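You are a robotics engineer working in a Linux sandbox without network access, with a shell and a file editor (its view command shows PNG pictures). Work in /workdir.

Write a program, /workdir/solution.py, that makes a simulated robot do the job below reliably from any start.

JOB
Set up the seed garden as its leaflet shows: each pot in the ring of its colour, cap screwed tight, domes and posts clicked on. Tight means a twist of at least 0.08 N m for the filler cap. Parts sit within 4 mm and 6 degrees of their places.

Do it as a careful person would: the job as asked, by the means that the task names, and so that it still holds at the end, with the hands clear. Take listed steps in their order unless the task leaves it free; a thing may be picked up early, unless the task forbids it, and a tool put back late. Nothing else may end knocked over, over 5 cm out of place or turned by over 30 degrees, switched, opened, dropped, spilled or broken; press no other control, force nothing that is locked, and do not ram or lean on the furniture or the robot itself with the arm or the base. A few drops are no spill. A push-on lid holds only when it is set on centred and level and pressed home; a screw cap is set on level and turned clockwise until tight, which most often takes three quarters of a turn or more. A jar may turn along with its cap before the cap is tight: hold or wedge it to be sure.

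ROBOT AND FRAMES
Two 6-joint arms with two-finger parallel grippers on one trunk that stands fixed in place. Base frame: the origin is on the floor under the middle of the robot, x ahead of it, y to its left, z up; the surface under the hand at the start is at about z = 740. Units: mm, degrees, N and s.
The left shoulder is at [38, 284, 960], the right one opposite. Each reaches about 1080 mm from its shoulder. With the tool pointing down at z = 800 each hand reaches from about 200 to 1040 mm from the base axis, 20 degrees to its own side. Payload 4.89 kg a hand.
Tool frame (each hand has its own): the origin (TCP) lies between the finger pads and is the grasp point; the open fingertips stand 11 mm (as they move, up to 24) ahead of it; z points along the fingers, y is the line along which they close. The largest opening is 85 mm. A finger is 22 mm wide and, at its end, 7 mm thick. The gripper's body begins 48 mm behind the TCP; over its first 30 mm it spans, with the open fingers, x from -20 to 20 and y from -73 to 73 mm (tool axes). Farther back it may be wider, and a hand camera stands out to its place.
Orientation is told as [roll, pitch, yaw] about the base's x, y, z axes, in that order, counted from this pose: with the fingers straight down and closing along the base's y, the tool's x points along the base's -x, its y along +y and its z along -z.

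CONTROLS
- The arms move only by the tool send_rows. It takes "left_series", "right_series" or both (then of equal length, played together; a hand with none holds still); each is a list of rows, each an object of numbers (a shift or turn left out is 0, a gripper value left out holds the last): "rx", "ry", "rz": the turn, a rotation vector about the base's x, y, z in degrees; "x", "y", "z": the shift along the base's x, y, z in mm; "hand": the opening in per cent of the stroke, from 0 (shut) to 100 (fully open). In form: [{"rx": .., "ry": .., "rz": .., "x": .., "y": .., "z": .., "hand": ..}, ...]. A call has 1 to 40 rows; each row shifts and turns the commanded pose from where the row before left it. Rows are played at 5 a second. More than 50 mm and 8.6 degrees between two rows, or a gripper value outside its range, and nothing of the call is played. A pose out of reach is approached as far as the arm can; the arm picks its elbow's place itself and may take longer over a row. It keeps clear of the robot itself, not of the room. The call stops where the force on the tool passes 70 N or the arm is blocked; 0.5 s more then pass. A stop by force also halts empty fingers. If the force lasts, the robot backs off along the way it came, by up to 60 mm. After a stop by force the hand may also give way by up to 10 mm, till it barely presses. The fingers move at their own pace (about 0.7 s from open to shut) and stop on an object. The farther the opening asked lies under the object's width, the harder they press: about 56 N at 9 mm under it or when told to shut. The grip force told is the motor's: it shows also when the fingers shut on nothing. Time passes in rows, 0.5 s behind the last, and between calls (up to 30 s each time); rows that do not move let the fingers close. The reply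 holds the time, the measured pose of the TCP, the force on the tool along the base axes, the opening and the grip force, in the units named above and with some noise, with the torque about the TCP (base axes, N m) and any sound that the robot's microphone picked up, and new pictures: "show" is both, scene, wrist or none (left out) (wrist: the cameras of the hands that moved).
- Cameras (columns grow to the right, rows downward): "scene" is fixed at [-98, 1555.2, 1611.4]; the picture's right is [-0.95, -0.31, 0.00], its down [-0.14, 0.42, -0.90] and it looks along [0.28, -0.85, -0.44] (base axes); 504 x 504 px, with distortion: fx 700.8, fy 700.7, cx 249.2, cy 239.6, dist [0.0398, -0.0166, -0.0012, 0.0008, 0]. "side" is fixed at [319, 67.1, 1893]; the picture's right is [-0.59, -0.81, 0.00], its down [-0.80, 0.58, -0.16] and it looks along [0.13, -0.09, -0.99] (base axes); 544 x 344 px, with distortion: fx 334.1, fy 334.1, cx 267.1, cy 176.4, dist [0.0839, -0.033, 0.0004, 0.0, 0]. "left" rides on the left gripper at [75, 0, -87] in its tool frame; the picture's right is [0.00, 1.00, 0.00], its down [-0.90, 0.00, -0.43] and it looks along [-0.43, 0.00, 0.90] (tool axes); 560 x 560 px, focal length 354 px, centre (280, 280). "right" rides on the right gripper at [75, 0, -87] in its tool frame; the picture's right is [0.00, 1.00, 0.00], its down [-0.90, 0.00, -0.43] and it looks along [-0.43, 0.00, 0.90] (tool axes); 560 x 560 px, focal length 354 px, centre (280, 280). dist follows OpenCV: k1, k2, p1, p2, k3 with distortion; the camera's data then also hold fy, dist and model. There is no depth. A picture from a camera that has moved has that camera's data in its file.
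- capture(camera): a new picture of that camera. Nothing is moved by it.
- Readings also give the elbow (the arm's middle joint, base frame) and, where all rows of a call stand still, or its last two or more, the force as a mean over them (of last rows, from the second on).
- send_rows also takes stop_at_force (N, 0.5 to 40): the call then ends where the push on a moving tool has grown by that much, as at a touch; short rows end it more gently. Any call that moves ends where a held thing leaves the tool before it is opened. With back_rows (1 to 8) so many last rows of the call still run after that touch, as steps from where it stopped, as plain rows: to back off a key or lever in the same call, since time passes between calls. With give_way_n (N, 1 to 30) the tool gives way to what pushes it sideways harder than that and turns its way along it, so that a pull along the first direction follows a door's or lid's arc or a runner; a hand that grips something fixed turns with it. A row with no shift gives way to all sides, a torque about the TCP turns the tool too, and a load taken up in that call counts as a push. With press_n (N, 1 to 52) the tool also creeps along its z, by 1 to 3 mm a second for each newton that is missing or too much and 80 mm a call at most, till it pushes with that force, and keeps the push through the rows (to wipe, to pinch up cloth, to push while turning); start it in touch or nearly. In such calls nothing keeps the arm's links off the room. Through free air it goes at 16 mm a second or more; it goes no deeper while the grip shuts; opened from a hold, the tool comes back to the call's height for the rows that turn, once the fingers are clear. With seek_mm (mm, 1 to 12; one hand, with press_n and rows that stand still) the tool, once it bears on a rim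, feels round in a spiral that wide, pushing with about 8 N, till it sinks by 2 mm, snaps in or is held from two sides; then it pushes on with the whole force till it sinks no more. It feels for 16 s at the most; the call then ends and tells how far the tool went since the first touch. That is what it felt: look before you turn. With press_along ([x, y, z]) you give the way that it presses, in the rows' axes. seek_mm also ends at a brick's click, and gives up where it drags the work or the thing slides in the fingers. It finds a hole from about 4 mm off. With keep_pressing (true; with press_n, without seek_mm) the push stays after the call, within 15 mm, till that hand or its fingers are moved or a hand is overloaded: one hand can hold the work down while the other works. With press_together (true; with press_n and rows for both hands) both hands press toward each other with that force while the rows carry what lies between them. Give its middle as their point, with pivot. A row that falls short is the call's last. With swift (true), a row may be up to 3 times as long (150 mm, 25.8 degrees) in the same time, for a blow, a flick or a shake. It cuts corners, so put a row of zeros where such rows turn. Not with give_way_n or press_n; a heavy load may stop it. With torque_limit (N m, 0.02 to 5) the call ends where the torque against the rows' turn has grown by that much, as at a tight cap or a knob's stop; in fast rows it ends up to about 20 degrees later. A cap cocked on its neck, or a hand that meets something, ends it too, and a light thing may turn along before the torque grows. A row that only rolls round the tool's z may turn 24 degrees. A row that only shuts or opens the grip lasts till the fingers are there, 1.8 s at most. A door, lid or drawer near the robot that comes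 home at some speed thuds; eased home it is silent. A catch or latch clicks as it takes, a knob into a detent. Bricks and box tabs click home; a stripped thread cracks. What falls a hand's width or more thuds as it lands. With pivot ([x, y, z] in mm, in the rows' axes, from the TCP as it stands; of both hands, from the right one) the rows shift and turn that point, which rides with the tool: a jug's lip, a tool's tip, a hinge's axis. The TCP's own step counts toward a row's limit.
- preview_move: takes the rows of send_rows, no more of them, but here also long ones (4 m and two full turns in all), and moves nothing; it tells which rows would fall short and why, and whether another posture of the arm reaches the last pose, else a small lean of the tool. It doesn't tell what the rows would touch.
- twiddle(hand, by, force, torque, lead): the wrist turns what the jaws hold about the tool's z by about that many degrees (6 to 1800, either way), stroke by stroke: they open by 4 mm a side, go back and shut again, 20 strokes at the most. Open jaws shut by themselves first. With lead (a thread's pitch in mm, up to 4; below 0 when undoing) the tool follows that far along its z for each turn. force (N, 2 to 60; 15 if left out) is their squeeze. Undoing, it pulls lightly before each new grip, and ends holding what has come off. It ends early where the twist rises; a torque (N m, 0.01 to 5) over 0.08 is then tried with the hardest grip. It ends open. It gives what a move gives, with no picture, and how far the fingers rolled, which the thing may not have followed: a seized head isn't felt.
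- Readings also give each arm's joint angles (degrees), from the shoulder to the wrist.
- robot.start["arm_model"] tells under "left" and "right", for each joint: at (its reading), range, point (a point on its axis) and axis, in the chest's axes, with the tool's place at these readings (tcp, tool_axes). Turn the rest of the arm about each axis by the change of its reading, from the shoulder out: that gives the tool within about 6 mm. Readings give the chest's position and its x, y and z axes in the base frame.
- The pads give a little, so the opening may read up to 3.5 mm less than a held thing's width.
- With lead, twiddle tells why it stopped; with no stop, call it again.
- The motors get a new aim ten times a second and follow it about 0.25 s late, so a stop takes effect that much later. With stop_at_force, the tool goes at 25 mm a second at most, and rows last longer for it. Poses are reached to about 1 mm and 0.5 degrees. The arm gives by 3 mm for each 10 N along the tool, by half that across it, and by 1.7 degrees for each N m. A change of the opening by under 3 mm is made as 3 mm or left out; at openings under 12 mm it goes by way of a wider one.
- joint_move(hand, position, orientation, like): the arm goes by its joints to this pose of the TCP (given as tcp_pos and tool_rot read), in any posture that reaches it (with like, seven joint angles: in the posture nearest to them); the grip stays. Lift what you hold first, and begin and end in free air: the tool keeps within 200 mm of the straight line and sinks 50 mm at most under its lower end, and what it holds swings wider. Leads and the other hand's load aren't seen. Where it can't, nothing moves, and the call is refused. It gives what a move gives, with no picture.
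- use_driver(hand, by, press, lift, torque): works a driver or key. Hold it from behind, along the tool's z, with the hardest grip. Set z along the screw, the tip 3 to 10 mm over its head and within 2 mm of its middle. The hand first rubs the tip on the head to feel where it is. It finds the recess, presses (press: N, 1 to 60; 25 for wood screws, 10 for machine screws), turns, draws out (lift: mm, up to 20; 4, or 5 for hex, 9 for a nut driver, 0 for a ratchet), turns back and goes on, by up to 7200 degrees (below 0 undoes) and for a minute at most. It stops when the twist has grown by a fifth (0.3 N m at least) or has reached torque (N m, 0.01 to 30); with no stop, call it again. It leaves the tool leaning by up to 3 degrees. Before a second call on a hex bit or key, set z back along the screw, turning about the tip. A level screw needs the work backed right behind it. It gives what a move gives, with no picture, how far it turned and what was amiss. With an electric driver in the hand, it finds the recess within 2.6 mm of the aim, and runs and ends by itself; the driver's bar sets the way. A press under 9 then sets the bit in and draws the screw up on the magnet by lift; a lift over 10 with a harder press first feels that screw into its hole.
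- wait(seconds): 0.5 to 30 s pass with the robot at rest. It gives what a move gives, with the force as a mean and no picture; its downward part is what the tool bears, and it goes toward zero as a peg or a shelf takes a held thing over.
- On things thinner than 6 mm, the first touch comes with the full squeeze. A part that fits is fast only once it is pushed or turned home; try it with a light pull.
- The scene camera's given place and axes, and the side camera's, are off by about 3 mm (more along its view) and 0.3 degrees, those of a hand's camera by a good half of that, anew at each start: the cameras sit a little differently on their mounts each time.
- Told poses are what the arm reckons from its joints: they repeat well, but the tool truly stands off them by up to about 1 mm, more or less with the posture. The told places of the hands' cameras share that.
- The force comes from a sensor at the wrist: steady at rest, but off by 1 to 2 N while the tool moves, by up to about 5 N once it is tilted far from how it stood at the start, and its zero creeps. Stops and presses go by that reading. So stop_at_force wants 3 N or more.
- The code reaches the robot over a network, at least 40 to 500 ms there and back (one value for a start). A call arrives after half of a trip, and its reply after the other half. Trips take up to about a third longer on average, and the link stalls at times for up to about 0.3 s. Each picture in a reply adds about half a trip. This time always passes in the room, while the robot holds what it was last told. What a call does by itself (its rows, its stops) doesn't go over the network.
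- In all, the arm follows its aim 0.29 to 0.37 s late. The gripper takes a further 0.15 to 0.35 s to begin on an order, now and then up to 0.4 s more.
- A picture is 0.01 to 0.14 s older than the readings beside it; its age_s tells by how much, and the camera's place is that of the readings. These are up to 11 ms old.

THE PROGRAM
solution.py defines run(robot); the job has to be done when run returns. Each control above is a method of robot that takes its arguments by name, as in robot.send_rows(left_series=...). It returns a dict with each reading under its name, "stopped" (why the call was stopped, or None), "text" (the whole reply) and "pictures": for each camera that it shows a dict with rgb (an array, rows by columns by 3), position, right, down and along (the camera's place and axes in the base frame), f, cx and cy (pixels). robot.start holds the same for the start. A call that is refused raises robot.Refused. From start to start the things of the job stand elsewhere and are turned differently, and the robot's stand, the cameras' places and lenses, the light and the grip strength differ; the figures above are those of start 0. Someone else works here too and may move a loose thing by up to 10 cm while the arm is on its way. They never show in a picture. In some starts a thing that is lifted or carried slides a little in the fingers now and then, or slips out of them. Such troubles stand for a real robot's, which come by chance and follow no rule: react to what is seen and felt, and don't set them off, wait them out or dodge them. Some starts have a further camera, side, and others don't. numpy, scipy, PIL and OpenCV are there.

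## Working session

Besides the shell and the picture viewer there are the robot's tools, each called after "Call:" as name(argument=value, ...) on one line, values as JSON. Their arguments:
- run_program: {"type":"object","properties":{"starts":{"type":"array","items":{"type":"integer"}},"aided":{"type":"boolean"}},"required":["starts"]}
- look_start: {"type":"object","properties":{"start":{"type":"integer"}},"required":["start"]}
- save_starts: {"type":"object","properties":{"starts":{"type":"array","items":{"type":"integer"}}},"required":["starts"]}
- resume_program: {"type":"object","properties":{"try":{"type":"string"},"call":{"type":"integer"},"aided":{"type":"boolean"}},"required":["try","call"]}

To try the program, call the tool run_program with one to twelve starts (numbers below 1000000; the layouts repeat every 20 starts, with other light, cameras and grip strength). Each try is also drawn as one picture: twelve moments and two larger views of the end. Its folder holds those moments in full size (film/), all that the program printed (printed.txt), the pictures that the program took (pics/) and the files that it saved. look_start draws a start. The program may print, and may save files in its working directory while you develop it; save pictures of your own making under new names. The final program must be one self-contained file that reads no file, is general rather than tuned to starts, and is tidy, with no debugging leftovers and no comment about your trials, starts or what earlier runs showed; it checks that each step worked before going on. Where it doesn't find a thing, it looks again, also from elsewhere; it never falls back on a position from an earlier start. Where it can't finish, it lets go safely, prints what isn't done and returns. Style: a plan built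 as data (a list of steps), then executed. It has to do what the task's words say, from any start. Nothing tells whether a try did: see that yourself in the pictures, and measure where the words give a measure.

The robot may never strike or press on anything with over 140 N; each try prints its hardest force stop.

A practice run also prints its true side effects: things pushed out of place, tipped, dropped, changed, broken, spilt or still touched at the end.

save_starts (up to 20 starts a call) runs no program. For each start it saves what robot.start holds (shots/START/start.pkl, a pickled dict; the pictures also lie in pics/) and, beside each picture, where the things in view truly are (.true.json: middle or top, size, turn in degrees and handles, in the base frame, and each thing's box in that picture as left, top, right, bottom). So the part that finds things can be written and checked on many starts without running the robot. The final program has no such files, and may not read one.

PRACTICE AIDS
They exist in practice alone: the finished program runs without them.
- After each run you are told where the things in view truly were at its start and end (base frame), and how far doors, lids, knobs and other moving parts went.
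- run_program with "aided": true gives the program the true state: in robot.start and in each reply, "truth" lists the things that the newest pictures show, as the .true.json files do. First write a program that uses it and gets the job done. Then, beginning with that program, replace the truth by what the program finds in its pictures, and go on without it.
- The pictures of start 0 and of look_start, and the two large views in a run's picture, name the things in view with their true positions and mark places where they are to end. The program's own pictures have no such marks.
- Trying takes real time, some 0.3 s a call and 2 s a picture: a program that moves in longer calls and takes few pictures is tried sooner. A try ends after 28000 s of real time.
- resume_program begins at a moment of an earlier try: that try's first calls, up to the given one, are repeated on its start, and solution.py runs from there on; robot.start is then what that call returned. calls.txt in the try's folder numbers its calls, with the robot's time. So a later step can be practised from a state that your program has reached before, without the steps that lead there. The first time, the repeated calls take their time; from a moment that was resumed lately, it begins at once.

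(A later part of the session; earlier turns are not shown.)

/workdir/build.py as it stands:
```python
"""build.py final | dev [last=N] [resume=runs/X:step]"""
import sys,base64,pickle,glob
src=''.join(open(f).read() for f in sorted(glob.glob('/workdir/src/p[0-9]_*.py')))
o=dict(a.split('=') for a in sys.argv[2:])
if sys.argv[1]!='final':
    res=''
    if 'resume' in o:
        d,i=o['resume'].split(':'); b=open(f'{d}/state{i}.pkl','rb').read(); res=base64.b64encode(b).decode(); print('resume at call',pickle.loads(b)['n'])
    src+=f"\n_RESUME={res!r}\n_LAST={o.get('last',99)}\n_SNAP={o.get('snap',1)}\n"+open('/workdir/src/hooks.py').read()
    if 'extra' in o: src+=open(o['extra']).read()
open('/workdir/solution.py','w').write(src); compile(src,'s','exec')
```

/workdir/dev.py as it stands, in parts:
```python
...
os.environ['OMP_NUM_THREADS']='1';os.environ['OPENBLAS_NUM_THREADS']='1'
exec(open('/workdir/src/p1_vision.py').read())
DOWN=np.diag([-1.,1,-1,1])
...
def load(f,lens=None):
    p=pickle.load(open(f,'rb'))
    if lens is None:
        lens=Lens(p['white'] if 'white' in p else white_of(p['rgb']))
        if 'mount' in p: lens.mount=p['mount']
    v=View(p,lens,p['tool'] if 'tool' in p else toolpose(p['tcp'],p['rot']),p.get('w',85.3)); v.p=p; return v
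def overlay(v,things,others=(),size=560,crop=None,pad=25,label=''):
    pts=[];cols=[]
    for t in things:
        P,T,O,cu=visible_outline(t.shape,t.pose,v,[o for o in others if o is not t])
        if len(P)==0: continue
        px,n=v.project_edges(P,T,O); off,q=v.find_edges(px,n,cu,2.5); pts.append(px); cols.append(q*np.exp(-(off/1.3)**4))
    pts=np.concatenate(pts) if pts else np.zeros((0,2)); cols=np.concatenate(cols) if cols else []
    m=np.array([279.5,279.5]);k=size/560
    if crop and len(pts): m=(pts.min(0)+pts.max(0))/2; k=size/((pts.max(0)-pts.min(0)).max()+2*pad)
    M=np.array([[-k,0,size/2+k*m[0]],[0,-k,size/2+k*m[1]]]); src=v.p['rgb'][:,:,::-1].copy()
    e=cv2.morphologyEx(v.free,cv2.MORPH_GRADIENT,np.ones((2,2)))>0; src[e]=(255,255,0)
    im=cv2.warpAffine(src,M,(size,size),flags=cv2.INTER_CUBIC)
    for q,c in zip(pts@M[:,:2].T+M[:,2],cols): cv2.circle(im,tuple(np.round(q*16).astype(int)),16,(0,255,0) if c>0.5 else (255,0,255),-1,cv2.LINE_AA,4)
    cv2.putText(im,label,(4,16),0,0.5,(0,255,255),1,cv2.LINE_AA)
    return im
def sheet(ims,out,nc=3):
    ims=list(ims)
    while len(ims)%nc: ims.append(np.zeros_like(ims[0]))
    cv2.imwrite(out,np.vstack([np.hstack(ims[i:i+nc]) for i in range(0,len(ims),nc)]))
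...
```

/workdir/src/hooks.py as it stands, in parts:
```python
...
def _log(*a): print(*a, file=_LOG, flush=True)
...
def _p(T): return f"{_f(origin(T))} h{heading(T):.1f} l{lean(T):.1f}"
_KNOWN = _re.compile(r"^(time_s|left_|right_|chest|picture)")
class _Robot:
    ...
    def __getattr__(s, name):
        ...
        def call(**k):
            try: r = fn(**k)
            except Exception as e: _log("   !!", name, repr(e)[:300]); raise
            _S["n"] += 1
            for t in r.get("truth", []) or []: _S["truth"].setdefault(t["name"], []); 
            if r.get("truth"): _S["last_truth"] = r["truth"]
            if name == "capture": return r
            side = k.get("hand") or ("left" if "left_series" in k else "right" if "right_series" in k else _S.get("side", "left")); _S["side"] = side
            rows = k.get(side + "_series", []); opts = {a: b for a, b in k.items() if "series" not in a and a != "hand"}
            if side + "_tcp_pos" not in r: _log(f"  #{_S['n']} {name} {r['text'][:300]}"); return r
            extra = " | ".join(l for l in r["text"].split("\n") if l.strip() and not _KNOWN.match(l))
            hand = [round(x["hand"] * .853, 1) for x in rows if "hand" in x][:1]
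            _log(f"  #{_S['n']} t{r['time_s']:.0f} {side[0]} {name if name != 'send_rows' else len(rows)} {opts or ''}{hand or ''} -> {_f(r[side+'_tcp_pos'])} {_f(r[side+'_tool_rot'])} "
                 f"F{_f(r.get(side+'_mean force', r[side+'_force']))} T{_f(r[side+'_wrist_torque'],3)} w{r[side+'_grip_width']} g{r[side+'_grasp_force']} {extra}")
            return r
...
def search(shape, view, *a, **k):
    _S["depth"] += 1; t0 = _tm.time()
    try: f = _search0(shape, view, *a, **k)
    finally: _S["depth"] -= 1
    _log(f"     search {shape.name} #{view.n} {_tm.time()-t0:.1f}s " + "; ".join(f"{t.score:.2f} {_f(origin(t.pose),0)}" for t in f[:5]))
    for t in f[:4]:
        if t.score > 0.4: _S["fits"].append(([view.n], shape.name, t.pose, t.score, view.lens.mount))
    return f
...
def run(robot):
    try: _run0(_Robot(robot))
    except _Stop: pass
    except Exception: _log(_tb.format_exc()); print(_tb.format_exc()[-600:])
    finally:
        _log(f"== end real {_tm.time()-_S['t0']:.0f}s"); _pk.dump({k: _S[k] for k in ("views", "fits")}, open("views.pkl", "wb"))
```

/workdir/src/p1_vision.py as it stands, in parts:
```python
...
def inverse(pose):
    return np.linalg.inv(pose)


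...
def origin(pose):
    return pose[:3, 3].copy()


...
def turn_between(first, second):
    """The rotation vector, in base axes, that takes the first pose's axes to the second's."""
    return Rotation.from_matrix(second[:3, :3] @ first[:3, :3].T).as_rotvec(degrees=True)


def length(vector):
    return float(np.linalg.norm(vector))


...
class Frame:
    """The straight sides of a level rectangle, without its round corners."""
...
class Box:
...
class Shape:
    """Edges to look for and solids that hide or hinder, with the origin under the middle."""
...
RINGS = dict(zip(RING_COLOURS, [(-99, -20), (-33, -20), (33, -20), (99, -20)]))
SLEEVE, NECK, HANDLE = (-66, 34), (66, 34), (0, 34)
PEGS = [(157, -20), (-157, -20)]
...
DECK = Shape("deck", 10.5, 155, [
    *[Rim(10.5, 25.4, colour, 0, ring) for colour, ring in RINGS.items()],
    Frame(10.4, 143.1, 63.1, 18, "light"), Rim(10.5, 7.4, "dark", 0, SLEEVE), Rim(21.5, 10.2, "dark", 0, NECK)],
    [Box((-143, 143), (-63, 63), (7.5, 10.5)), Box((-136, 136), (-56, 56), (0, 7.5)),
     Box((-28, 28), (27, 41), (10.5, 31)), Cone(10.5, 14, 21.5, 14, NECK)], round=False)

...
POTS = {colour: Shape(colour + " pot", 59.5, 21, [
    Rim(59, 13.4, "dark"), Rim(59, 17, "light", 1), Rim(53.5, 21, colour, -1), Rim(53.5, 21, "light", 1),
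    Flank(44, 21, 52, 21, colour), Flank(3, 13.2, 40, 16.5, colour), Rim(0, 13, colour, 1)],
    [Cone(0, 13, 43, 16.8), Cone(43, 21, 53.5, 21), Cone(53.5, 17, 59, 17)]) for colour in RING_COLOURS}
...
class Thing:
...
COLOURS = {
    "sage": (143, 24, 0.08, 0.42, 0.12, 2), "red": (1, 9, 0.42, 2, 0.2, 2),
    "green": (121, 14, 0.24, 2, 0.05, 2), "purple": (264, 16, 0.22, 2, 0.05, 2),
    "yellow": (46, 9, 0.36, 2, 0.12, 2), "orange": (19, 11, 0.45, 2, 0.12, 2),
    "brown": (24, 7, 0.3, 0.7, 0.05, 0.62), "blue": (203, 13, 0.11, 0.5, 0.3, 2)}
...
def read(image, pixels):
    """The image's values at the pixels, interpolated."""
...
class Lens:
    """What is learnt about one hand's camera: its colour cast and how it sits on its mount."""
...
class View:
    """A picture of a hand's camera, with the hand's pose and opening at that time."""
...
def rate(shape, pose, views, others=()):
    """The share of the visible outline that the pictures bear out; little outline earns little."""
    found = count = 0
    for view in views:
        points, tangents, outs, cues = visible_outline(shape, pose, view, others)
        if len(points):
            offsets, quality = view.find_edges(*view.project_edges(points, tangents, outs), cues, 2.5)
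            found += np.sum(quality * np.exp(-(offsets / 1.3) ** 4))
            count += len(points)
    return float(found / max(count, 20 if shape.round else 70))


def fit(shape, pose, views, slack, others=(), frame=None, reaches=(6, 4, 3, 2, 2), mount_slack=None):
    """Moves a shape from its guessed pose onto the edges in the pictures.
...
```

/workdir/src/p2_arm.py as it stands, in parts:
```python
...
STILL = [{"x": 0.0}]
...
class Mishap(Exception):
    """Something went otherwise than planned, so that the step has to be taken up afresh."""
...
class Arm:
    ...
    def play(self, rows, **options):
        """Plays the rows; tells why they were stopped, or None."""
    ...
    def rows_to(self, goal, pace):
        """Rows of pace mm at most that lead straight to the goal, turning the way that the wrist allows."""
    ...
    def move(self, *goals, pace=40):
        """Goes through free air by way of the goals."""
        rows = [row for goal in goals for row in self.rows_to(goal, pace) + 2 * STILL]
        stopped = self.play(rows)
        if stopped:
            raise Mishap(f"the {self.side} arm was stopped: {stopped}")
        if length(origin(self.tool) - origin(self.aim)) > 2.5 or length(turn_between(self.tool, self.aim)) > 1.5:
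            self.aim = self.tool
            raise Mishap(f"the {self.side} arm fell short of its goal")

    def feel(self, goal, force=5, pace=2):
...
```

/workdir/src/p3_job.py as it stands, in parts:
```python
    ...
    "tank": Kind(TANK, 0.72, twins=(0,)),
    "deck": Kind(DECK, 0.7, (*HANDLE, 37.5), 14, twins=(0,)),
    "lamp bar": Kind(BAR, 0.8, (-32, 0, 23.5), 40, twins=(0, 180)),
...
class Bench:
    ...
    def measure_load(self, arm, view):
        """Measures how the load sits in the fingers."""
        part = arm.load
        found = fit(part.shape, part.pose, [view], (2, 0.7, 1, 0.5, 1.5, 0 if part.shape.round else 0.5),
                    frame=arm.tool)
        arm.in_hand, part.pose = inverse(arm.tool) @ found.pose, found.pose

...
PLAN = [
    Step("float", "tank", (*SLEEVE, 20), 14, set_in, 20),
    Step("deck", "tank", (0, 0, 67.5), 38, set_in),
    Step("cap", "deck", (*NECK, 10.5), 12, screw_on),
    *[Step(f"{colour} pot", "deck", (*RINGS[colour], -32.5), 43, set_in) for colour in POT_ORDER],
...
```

```bash
cd /workdir && python3 - <<'E'
s=open('src/p2_arm.py').read()
s=s.replace('''        rows = [row for goal in goals for row in self.rows_to(goal, pace) + 2 * STILL]
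        stopped = self.play(rows)
        if stopped:
            raise Mishap(f"the {self.side} arm was stopped: {stopped}")
        if length(origin(self.tool) - origin(self.aim)) > 2.5 or length(turn_between(self.tool, self.aim)) > 1.5:
            self.aim = self.tool
            raise Mishap(f"the {self.side} arm fell short of its goal")
''','''        for allowed in (1.1, 3):
            stopped = self.play([row for goal in goals for row in self.rows_to(goal, pace) + 2 * STILL])
            if stopped:
                raise Mishap(f"the {self.side} arm was stopped: {stopped}")
            if max(length(origin(self.tool) - origin(self.aim)), 2 * length(turn_between(self.tool, self.aim))) < allowed:
                return
            self.aim, goals = self.tool, goals[-1:]
        raise Mishap(f"the {self.side} arm fell short of its goal")
''')
open('src/p2_arm.py','w').write(s)
s=open('src/p3_job.py').read()
s=s.replace('''(*SLEEVE, 20), 14, set_in, 20)''','''(*SLEEVE, 22.3), 12, set_in)''').replace("(2, 0.7, 1, 0.5, 1.5,","(2, 1.5, 1, 0.5, 1.5,")
open('src/p3_job.py','w').write(s)
s=open('src/p1_vision.py').read()
s=s.replace('''    """The share of the visible outline that the pictures bear out; little outline earns little."""
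    found = count = 0
''','''    """The share of the visible outline that the pictures bear out.

    Little outline earns little, and so does a thing of the wrong colour."""
    found, coloured = [], []
''').replace('''            found += np.sum(quality * np.exp(-(offsets / 1.3) ** 4))
            count += len(points)
    return float(found / max(count, 20 if shape.round else 70))
''','''            found.extend(quality * np.exp(-(offsets / 1.3) ** 4))
            coloured.extend(cue in COLOURS for cue in cues)
    share = sum(found) / max(len(found), 20 if shape.round else 70)
    return float(min(share, 0.25 + np.mean(found, where=coloured)) if sum(coloured) > 10 else share)
''')
open('src/p1_vision.py','w').write(s)
s=open('src/hooks.py').read()
s=s.replace('''r"^(time_s|left_|right_|chest|picture)"''','''r"^(time_s|left_|right_|chest|picture|left joints allow|right joints allow)"''')
s=s.replace('''            hand = [''','''            extra = extra.replace("; the commanded pose now lies on the row's line, as far along as the tool got", "").replace("the force on the tool changed by as much as was asked", "TOUCH")
            hand = [''')
s=s.replace('''print(_tb.format_exc()[-600:])''','''print(_tb.format_exc()[-150:])''')
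s=s.replace('''    _log(f"     search {shape.name}''','''    if f and f[0].score > 0.4 or _S["step"] >= 0: _log(f"     search {shape.name}''')
open('src/hooks.py','w').write(s)
E
cat > show.py <<'E'
"""show.py RUN out size ncols n[c|r|p]...   c=crop to fits, r=raw, p=all parts, z=zoom raw round fits"""
from dev import *
from PIL import Image
SH={s.name:s for s in [v for v in list(globals().values()) if isinstance(v,Shape)]+list(POTS.values())}
def views(run):
    D=pickle.load(open(run+'/views.pkl','rb')); fs=sorted((f for f in glob.glob(run+'/pics/*.png') if ('left' in f or 'right' in f) and not os.path.basename(f).startswith('000')),key=lambda f:int(os.path.basename(f).split('_')[0]))
    fs=fs[len(fs)-len(D['views']):]
    for d,f in zip(D['views'],fs): d['file']=f
    return {d['n']:d for d in D['views']},D['fits']
def mk(d,mount=None):
    T=d['told']; p=dict(position=T[:3,3],right=T[:3,0],down=T[:3,1],along=T[:3,2],f=d['f'],cx=d['mid'][0]+.5,cy=d['mid'][1]+.5,rgb=np.array(Image.open(d['file']).convert('RGB')))
    v=View(p,Lens(d['white'],d['mount'] if mount is None else mount),d['tool'],d['w']); v.p=p; v.n=d['n']; v.parts=[Thing(SH[n],P) for n,P,_ in d['parts']]; v.d=d; return v
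def runof(r): return r if '/' in r else glob.glob(f'runs/{int(r.split("_")[0]):03d}_start{r.split("_")[1] if "_" in r else "*"}')[0]
if __name__=='__main__':
    run,out,size,nc=runof(sys.argv[1]),sys.argv[2],int(sys.argv[3]),int(sys.argv[4]); V,F=views(run); ims=[]
    for a in sys.argv[5:]:
        n=int(a.rstrip('crpz')); fs=[f for f in F if n in f[0]]; v=mk(V[n],fs[-1][4] if fs else None)
        th=[Thing(SH[f[1]],f[2],f[3]) for f in fs]
        oth=[p for p in v.parts if all(p.shape is not t.shape or length(origin(p.pose)-origin(t.pose))>25 for t in th)]
        if 'p' in a: th=oth=v.parts
        ims.append(overlay(v,[] if 'r' in a else th,oth,size,'c' in a or 'z' in a,label=f'{n} '+' '.join(f'{t.shape.name[:6]} {t.score:.2f}' for t in th[:3]),dots='z' not in a))
    sheet(ims,out,nc)
E
sed -i "s/pad=25,label=''):/pad=25,label='',dots=True):/; s/    for q,c in zip(pts@M\[:,:2\].T+M\[:,2\],cols):/    for q,c in zip(pts@M[:,:2].T+M[:,2],cols if dots else []):/" dev.py
python3 show.py 7 v/a.png 500 3 24 26 33 35 35c 33c; python3 build.py dev last=2
```

```text
(no output)
```

View /workdir/v/a.png

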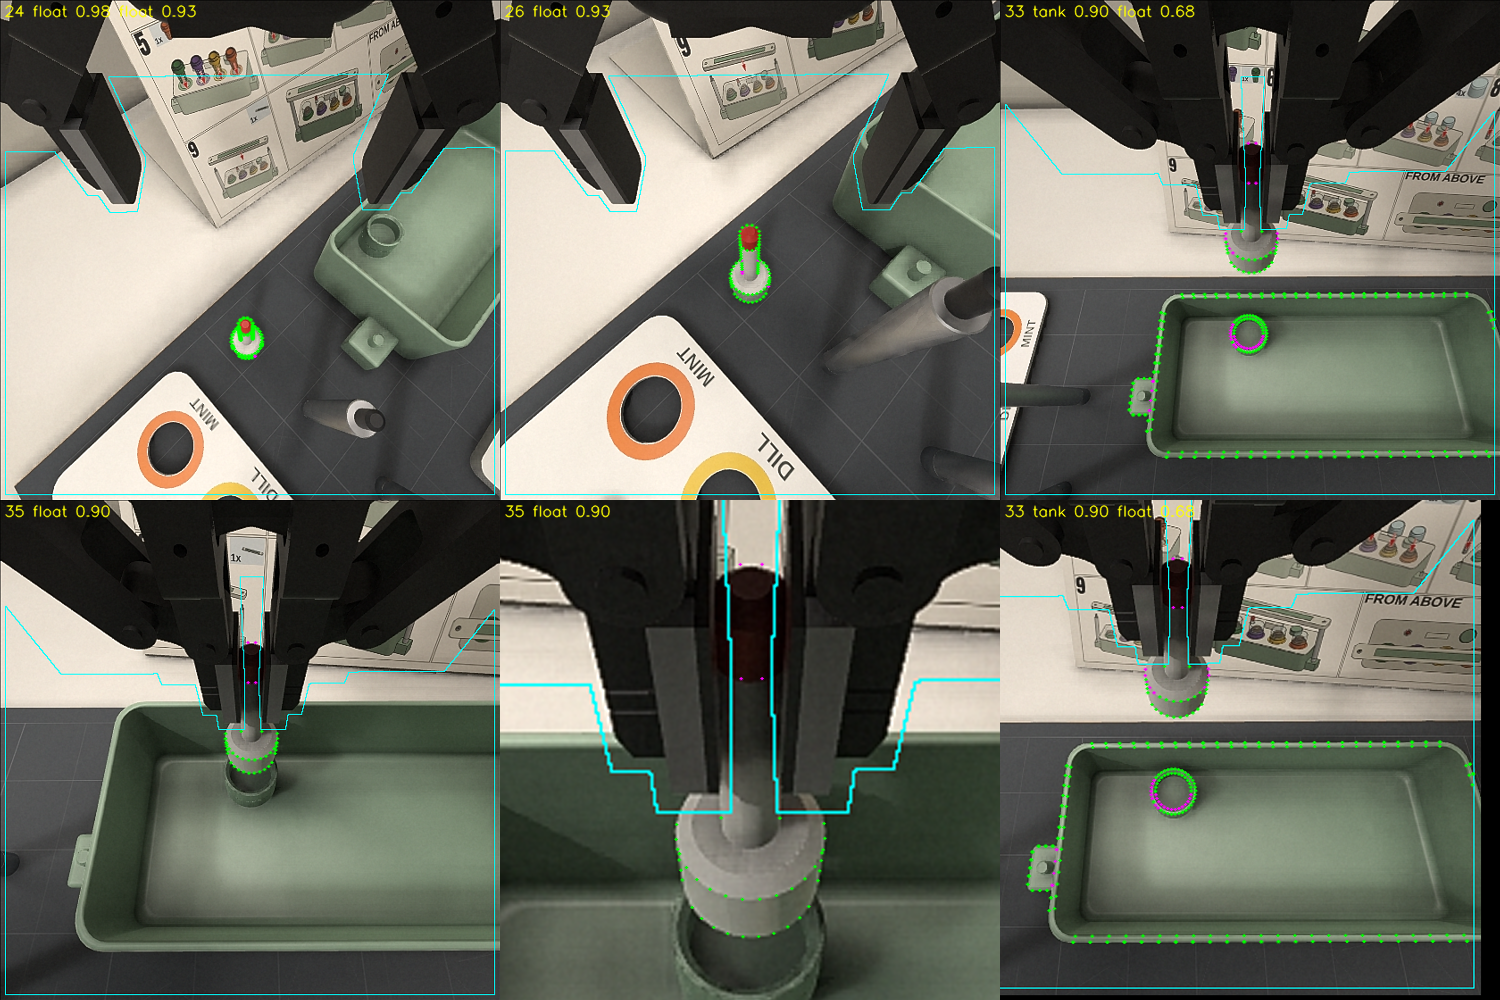

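Call:
run_program(starts=[0])

```text
start 0: the program ran to its end; ended at 247 s after 88 calls; force stops 0; side effects: none; picture: runs/008_start0/film.png
truly, at the start (base frame, mm): garden tank middle [525.0, 91.0, 787.0], turned -90.0 degrees; level float middle [581.0, 319.0, 790.0], turned -90.0 degrees; grow deck middle [466.0, 436.0, 765.0], turned 0.0 degrees; green net pot middle [501.0, -144.0, 780.0], turned -90.0 degrees; seed sponge middle [349.0, -213.0, 783.0], turned -90.0 degrees; purple net pot middle [349.0, -143.0, 780.0], turned -90.0 degrees; seed sponge middle [425.0, -213.0, 783.0], turned -90.0 degrees; yellow net pot middle [577.0, -144.0, 780.0], turned -90.0 degrees; seed sponge middle [501.0, -214.0, 783.0], turned -90.0 degrees; orange net pot middle [425.0, -143.0, 780.0], turned -90.0 degrees; seed sponge middle [577.0, -214.0, 783.0], turned -90.0 degrees; lamp bar middle [375.0, 92.0, 757.0], turned -90.0 degrees; filler cap middle [361.0, 320.0, 758.0], turned -90.0 degrees; sprouting dome middle [349.0, -283.0, 765.0], turned -90.0 degrees; sprouting dome middle [425.0, -283.0, 765.0], turned -90.0 degrees; sprouting dome middle [501.0, -284.0, 765.0], turned -90.0 degrees
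truly, at the end (base frame, mm): garden tank middle [525.0, 91.0, 787.0], turned -90.0 degrees; level float middle [559.0, 157.0, 812.0], turned -46.0 degrees; grow deck middle [524.0, 92.0, 833.0], turned -90.0 degrees; green net pot middle [501.0, -144.0, 780.0], turned -90.0 degrees; seed sponge middle [349.0, -213.0, 783.0], turned -90.0 degrees; purple net pot middle [349.0, -143.0, 780.0], turned -90.0 degrees; seed sponge middle [425.0, -213.0, 783.0], turned -90.0 degrees; yellow net pot middle [577.0, -144.0, 780.0], turned -90.0 degrees; seed sponge middle [501.0, -214.0, 783.0], turned -90.0 degrees; orange net pot middle [425.0, -143.0, 780.0], turned -90.0 degrees; seed sponge middle [577.0, -214.0, 783.0], turned -90.0 degrees; lamp bar middle [375.0, 92.0, 757.0], turned -90.0 degrees; filler cap middle [558.0, 26.0, 837.0], turned -97.0 degrees; sprouting dome middle [349.0, -283.0, 765.0], turned -90.0 degrees; sprouting dome middle [425.0, -283.0, 765.0], turned -90.0 degrees; sprouting dome middle [501.0, -284.0, 765.0], turned -90.0 degrees
```

```bash
cd /workdir && sed -n '/== step 1/,$p' runs/008_start0/log.txt | cut -c1-330
```

```text
== step 1 deck -> tank  (call 46, real 141s)
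  #47 t121 l 5  -> [536.1 90.7 1024.4] [0.2 0.1 0.2] F[-0.4 -0.6 0.1] T[0.040 0.000 0.010] w22.5 g0.0 
  #48 look left
     fit tank [48] 0.84 [523.5 91.7 750.4] h-90.6 l0.0 d[0.43 -0.04 -0.44] r[0.0 0.0 0.0]
  #49 t125 l 11  -> [478.4 436.2 992.2] [0.1 0.0 -0.3] F[0.2 0.0 -0.1] T[0.130 0.050 -0.010] w22.5 g0.0 
  #50 look left
     fit deck [50] 1.00 [465.1 436.9 750.8] h-0.6 l0.1 d[-0.19 -0.12 0.08] r[-0.0 0.0 0.0]
  #51 t128 l 9  -> [465.5 471.3 838.1] [0.1 0.0 -0.3] F[0.5 0.2 -0.5] T[0.000 0.050 -0.010] w22.5 g0.0 
  #52 look left
     fit deck [50, 52] 1.00 [465.2 436.7 750.7] h-0.5 l0.1 d[0.03 -0.17 -0.13] r[-0.0 -0.0 0.1]
  #53 t130 l 3 [36.0] -> [465.5 471.2 838.1] [0.1 0.0 -0.3] F[0.2 0.1 -0.1] T[-0.030 0.030 0.000] w36.3 g0.1 
  #54 t132 l 3  -> [465.4 471.0 822.8] [0.1 0.1 -0.3] F[0.3 -0.1 0.2] T[0.000 0.040 0.000] w36.3 g0.0 
  #55 t134 l 9 {'stop_at_force': 6} -> [465.2 471.0 787.5] [0.1 0.1 -0.3] F[0.2 -0.9 0.1] T[0.150 0.040 0.010] w36.3 g0.0 
  #56 t136 l 3 [5.0] -> [465.2 471.0 787.6] [0.1 0.0 -0.3] F[0.1 -0.9 0.4] T[-0.090 -0.080 -0.100] w12.0 g35.9 
  #57 t138 l 6  -> [465.7 471.6 817.9] [0.2 0.1 -0.3] F[-0.0 -0.2 -1.8] T[0.050 -0.010 -0.010] w12.0 g36.4 
  #58 t144 l 24  -> [557.9 92.3 922.3] [0.5 -0.1 -90.5] F[-0.1 -0.2 -1.9] T[0.010 -0.080 0.000] w12.0 g36.6 
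  #59 look left
     fit deck [59] 0.91 [526.7 91.5 882.7] h-90.8 l0.4 d[-0.86 2.79 2.46] r[0.1 -0.1 -0.0]
  #60 t146 l 4  -> [555.1 92.3 899.6] [0.5 -0.1 -90.5] F[0.1 -0.2 -1.6] T[0.020 -0.050 0.010] w12.0 g36.7 
  #61 t151 l 24 {'stop_at_force': 5} -> [555.6 92.8 858.2] [0.2 -0.2 -90.5] F[-0.2 0.0 0.3] T[-0.050 0.070 -0.030] w12.0 g36.6 stopped in row 24 (left hand): TOUCH
  #62 t153 l 3 [26.0] -> [555.5 92.8 858.2] [0.2 -0.1 -90.5] F[-0.1 -0.1 0.2] T[0.030 -0.010 0.010] w26.5 g0.1 
  #63 t155 l 7  -> [555.2 92.9 903.2] [0.2 -0.1 -90.5] F[-0.1 -0.2 -0.2] T[0.030 0.010 -0.010] w26.5 g0.0 
  #64 t157 l 4  -> [522.7 53.6 937.9] [0.2 -0.1 -90.5] F[0.1 -0.1 0.1] T[-0.020 0.050 0.000] w26.5 g0.1 
  #65 look left
     fit deck [65] 1.00 [524.4 92.0 818.9] h-90.8 l0.1 d[0.21 0.06 0.11] r[0.2 0.1 -0.0]
  #66 t159 l wait {'seconds': 0.5} -> [522.8 53.7 937.9] [0.2 -0.2 -90.5] F[0.3 0.2 -0.1] T[-0.020 0.080 -0.010] w26.5 g0.0 
== step 2 cap -> deck  (call 66, real 184s)
  #67 t163 l 17  -> [379.8 319.1 953.8] [0.1 0.2 0.1] F[-0.3 0.1 -0.0] T[0.030 -0.030 -0.010] w26.5 g0.2 
  #68 look left
     fit cap [68] 0.80 [359.4 320.4 751.6] h0.0 l0.0 d[0.58 0.89 -0.12] r[0.0 0.0 -0.0]
  #69 t166 l 9  -> [359.1 320.5 826.6] [0.1 0.1 0.0] F[0.4 -0.1 -0.2] T[0.050 0.030 0.000] w26.5 g0.0 
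  #70 look left
     fit cap [68, 70] 0.86 [359.5 320.1 751.2] h0.0 l0.0 d[0.08 -0.28 -0.42] r[0.0 0.0 -0.0]
  #71 t168 l 3 [56.0] -> [359.0 320.4 826.7] [0.1 0.1 0.0] F[-0.0 -0.3 0.1] T[0.020 0.010 0.000] w56.5 g0.1 
  #72 t169 l 3  -> [358.9 320.4 812.1] [0.1 0.2 0.0] F[0.2 -0.4 0.0] T[0.070 0.010 0.000] w56.5 g0.1 
  #73 t172 l 9 {'stop_at_force': 6} -> [359.5 320.0 776.0] [0.1 0.2 0.0] F[0.3 -0.2 0.3] T[0.010 0.040 0.020] w56.5 g0.0 
  #74 t174 l 3 [25.0] -> [359.5 320.1 776.1] [0.1 0.2 0.0] F[0.3 -0.1 0.3] T[0.030 0.050 0.010] w34.0 g49.1 
  #75 t176 l 6  -> [359.3 320.2 806.4] [0.1 0.2 0.0] F[-0.3 -0.2 -0.4] T[0.030 -0.050 -0.010] w34.0 g49.9 
  #76 t181 l 18  -> [588.2 6.1 959.7] [0.0 -0.2 -30.9] F[0.6 -0.8 -0.3] T[0.020 0.030 0.000] w34.0 g49.7 
  #77 look left
     fit deck [77] 0.99 [524.7 92.0 818.7] h-90.8 l0.2 d[0.58 0.03 -0.08] r[-0.0 0.0 -0.1]
     fit cap [77] 0.65 [588.2 5.5 934.0] h-30.9 l0.6 d[-0.13 -0.53 0.74] r[-0.1 -0.2 0.0]
  #78 t184 l 7  -> [557.9 26.3 896.2] [0.0 0.0 -30.9] F[0.4 0.2 -0.1] T[-0.060 0.070 0.010] w34.0 g49.2 
  #79 look left
     fit cap [79] 0.75 [557.7 25.9 870.6] h-30.9 l0.3 d[0.13 0.05 -0.03] r[0.0 0.1 0.0]
  #80 t186 l 4  -> [558.0 26.4 871.0] [0.0 0.0 -30.9] F[0.2 0.1 0.1] T[-0.020 0.010 0.010] w34.0 g49.3 
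  #81 t187 l 3  -> [558.4 25.2 872.0] [0.0 0.0 -30.9] F[0.0 0.1 0.2] T[-0.030 0.020 -0.010] w34.0 g49.4 
  #82 t189 l 11 {'stop_at_force': 5} -> [558.5 25.2 865.8] [0.0 0.0 -30.9] F[0.0 -0.1 -0.2] T[0.010 -0.010 0.000] w34.0 g49.6 stopped in row 6 (left hand): TOUCH
  #83 t240 l twiddle {'by': 720, 'force': 20, 'torque': 0.15, 'lead': 3} -> [557.6 24.7 860.8] [0.0 0.3 -120.8] F[0.3 -0.2 -0.2] T[0.030 0.030 0.010] w50.8 g0.1 fingers rolled: 637.0 | strokes: 6 | stopped: the twist at the wrist rose to the torque asked for
  #84 t242 l 3 [42.0] -> [557.6 24.7 860.8] [0.0 0.3 -120.8] F[0.2 -0.3 -0.2] T[0.020 0.020 0.000] w42.0 g0.0 
  #85 t244 l 7  -> [557.6 25.0 905.6] [0.0 0.3 -120.8] F[-0.1 -0.6 -0.1] T[0.090 -0.030 0.000] w42.0 g0.1 
  #86 t246 l 4  -> [537.8 -7.2 964.2] [0.0 0.3 -120.8] F[-0.1 -0.6 0.2] T[0.070 -0.040 0.000] w42.0 g0.0 
  #87 look left
     fit cap [87] 0.87 [557.8 27.5 836.6] h-30.9 l0.4 d[-0.45 2.69 -3.56] r[-0.0 -0.0 -0.0]
  #88 t247 l wait {'seconds': 0.5} -> [537.9 -7.1 964.1] [0.0 0.3 -120.8] F[0.0 -0.5 -0.1] T[0.070 -0.030 -0.010] w42.0 g0.1 
== end real 317s
```

```bash
cd /workdir && python3 show.py 8 v/a.png 500 3 52 59 65 79c 87c 87z; python3 - <<'E'
from show import *
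V,F=views(runof('8'))
v=mk(V[59]); f=[f for f in F if 59 in f[0]][0]
t=fit(DECK,f[2],[v],(4,4,4,3,3,3),frame=v.tool); print(t.score, origin(inverse(v.tool)@t.pose), turn_between(f[2],t.pose))
# handle
deck=[f for f in F if 52 in f[0]][0][2]
for n in (50,52,16,18,20,22):
  if n not in V: continue
  v=mk(V[n],V[52]['mount'])
  for hw in(6,7):
    H=Shape('h',31,30,[Frame(31,28,hw,3,'any',(0,34))],[Box((-1,1),(-1,1),(0,1))],round=True)
    t=fit(H,deck,[v],(3,4,0,0,0,0)); print(n,hw,round(t.score,2),origin(inverse(deck)@t.pose).round(2))
E
```

```text
0.9149764494904611 [ -1.00962179 -31.5593604   39.35708498] [0.0142418  0.11484672 0.00409609]
50 6 0.48 [-2.54 -3.19 -0.  ]
50 7 0.42 [ 2.7  -1.71 -0.  ]
52 6 0.35 [ 0.39 -2.2  -0.  ]
52 7 0.46 [ 2.37 -1.58 -0.  ]
22 6 0.4 [ 0.61 -1.94 -0.  ]
22 7 0.54 [ 0.52 -0.81 -0.  ]
```

View /workdir/v/a.png

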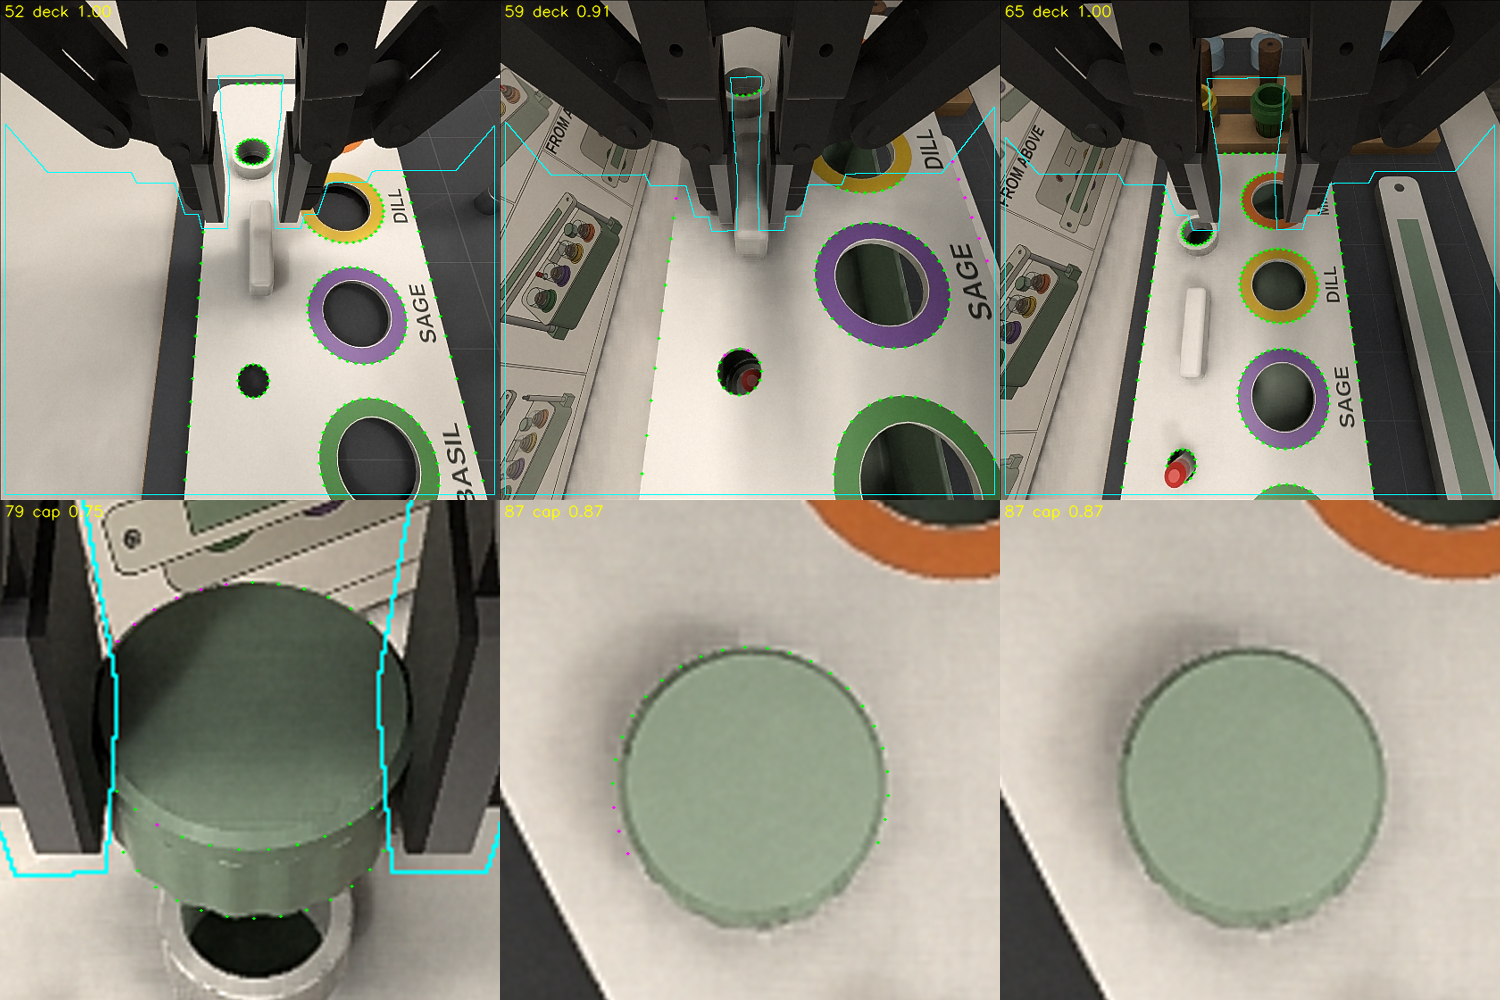

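```bash
cd /workdir && sed -i 's/SLEEVE, NECK, HANDLE = (-66, 34), (66, 34), (0, 34)/SLEEVE, NECK, HANDLE = (-66, 34), (66, 34), (0, 31)/; s/Box((-28, 28), (27, 41), (10.5, 31))/Box((-28, 28), (25, 37), (10.5, 31))/' src/p1_vision.py && sed -i 's/(\*HANDLE, 37.5), 14,/(*HANDLE, 37), 12,/; s/(\*NECK, 10.5), 12, screw_on/(*NECK, 11.8), 10, screw_on/; s/(0, 0, 67.5), 38/(0, 0, 68.2), 36/' src/p3_job.py
python3 build.py dev last=11 resume=runs/008_start0:3
```

```text
resume at call 88
```

Call:
resume_program(try="runs/008_start0", call=88)

```text
start 0: the program ran to its end; ended at 728 s after 214 calls; force stops 0; side effects: none; picture: runs/009_start0/film.png
truly, at the start (base frame, mm): garden tank middle [525.0, 91.0, 787.0], turned -90.0 degrees; level float middle [581.0, 319.0, 790.0], turned -90.0 degrees; grow deck middle [466.0, 436.0, 765.0], turned 0.0 degrees; green net pot middle [501.0, -144.0, 780.0], turned -90.0 degrees; seed sponge middle [349.0, -213.0, 783.0], turned -90.0 degrees; purple net pot middle [349.0, -143.0, 780.0], turned -90.0 degrees; seed sponge middle [425.0, -213.0, 783.0], turned -90.0 degrees; yellow net pot middle [577.0, -144.0, 780.0], turned -90.0 degrees; seed sponge middle [501.0, -214.0, 783.0], turned -90.0 degrees; orange net pot middle [425.0, -143.0, 780.0], turned -90.0 degrees; seed sponge middle [577.0, -214.0, 783.0], turned -90.0 degrees; lamp bar middle [375.0, 92.0, 757.0], turned -90.0 degrees; filler cap middle [361.0, 320.0, 758.0], turned -90.0 degrees; sprouting dome middle [349.0, -283.0, 765.0], turned -90.0 degrees; sprouting dome middle [425.0, -283.0, 765.0], turned -90.0 degrees; sprouting dome middle [501.0, -284.0, 765.0], turned -90.0 degrees
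truly, at the end (base frame, mm): garden tank middle [525.0, 91.0, 787.0], turned -90.0 degrees; level float middle [559.0, 158.0, 812.0], turned -46.0 degrees; grow deck middle [525.0, 92.0, 833.0], turned -90.0 degrees; green net pot middle [507.0, 191.0, 817.0], turned -77.0 degrees; seed sponge middle [507.0, 190.0, 823.0], turned -76.0 degrees; purple net pot middle [506.0, 126.0, 817.0], turned -77.0 degrees; seed sponge middle [507.0, -10.0, 823.0], turned -72.0 degrees; yellow net pot middle [506.0, 60.0, 817.0], turned -87.0 degrees; seed sponge middle [506.0, 59.0, 823.0], turned -92.0 degrees; orange net pot middle [508.0, -10.0, 817.0], turned -68.0 degrees; seed sponge middle [506.0, 125.0, 823.0], turned -90.0 degrees; lamp bar middle [375.0, 92.0, 757.0], turned -90.0 degrees; filler cap middle [559.0, 26.0, 837.0], turned -97.0 degrees; sprouting dome middle [503.0, -6.0, 857.0], turned -92.0 degrees; sprouting dome middle [425.0, -283.0, 765.0], turned -90.0 degrees; sprouting dome middle [501.0, -284.0, 765.0], turned -90.0 degrees
```

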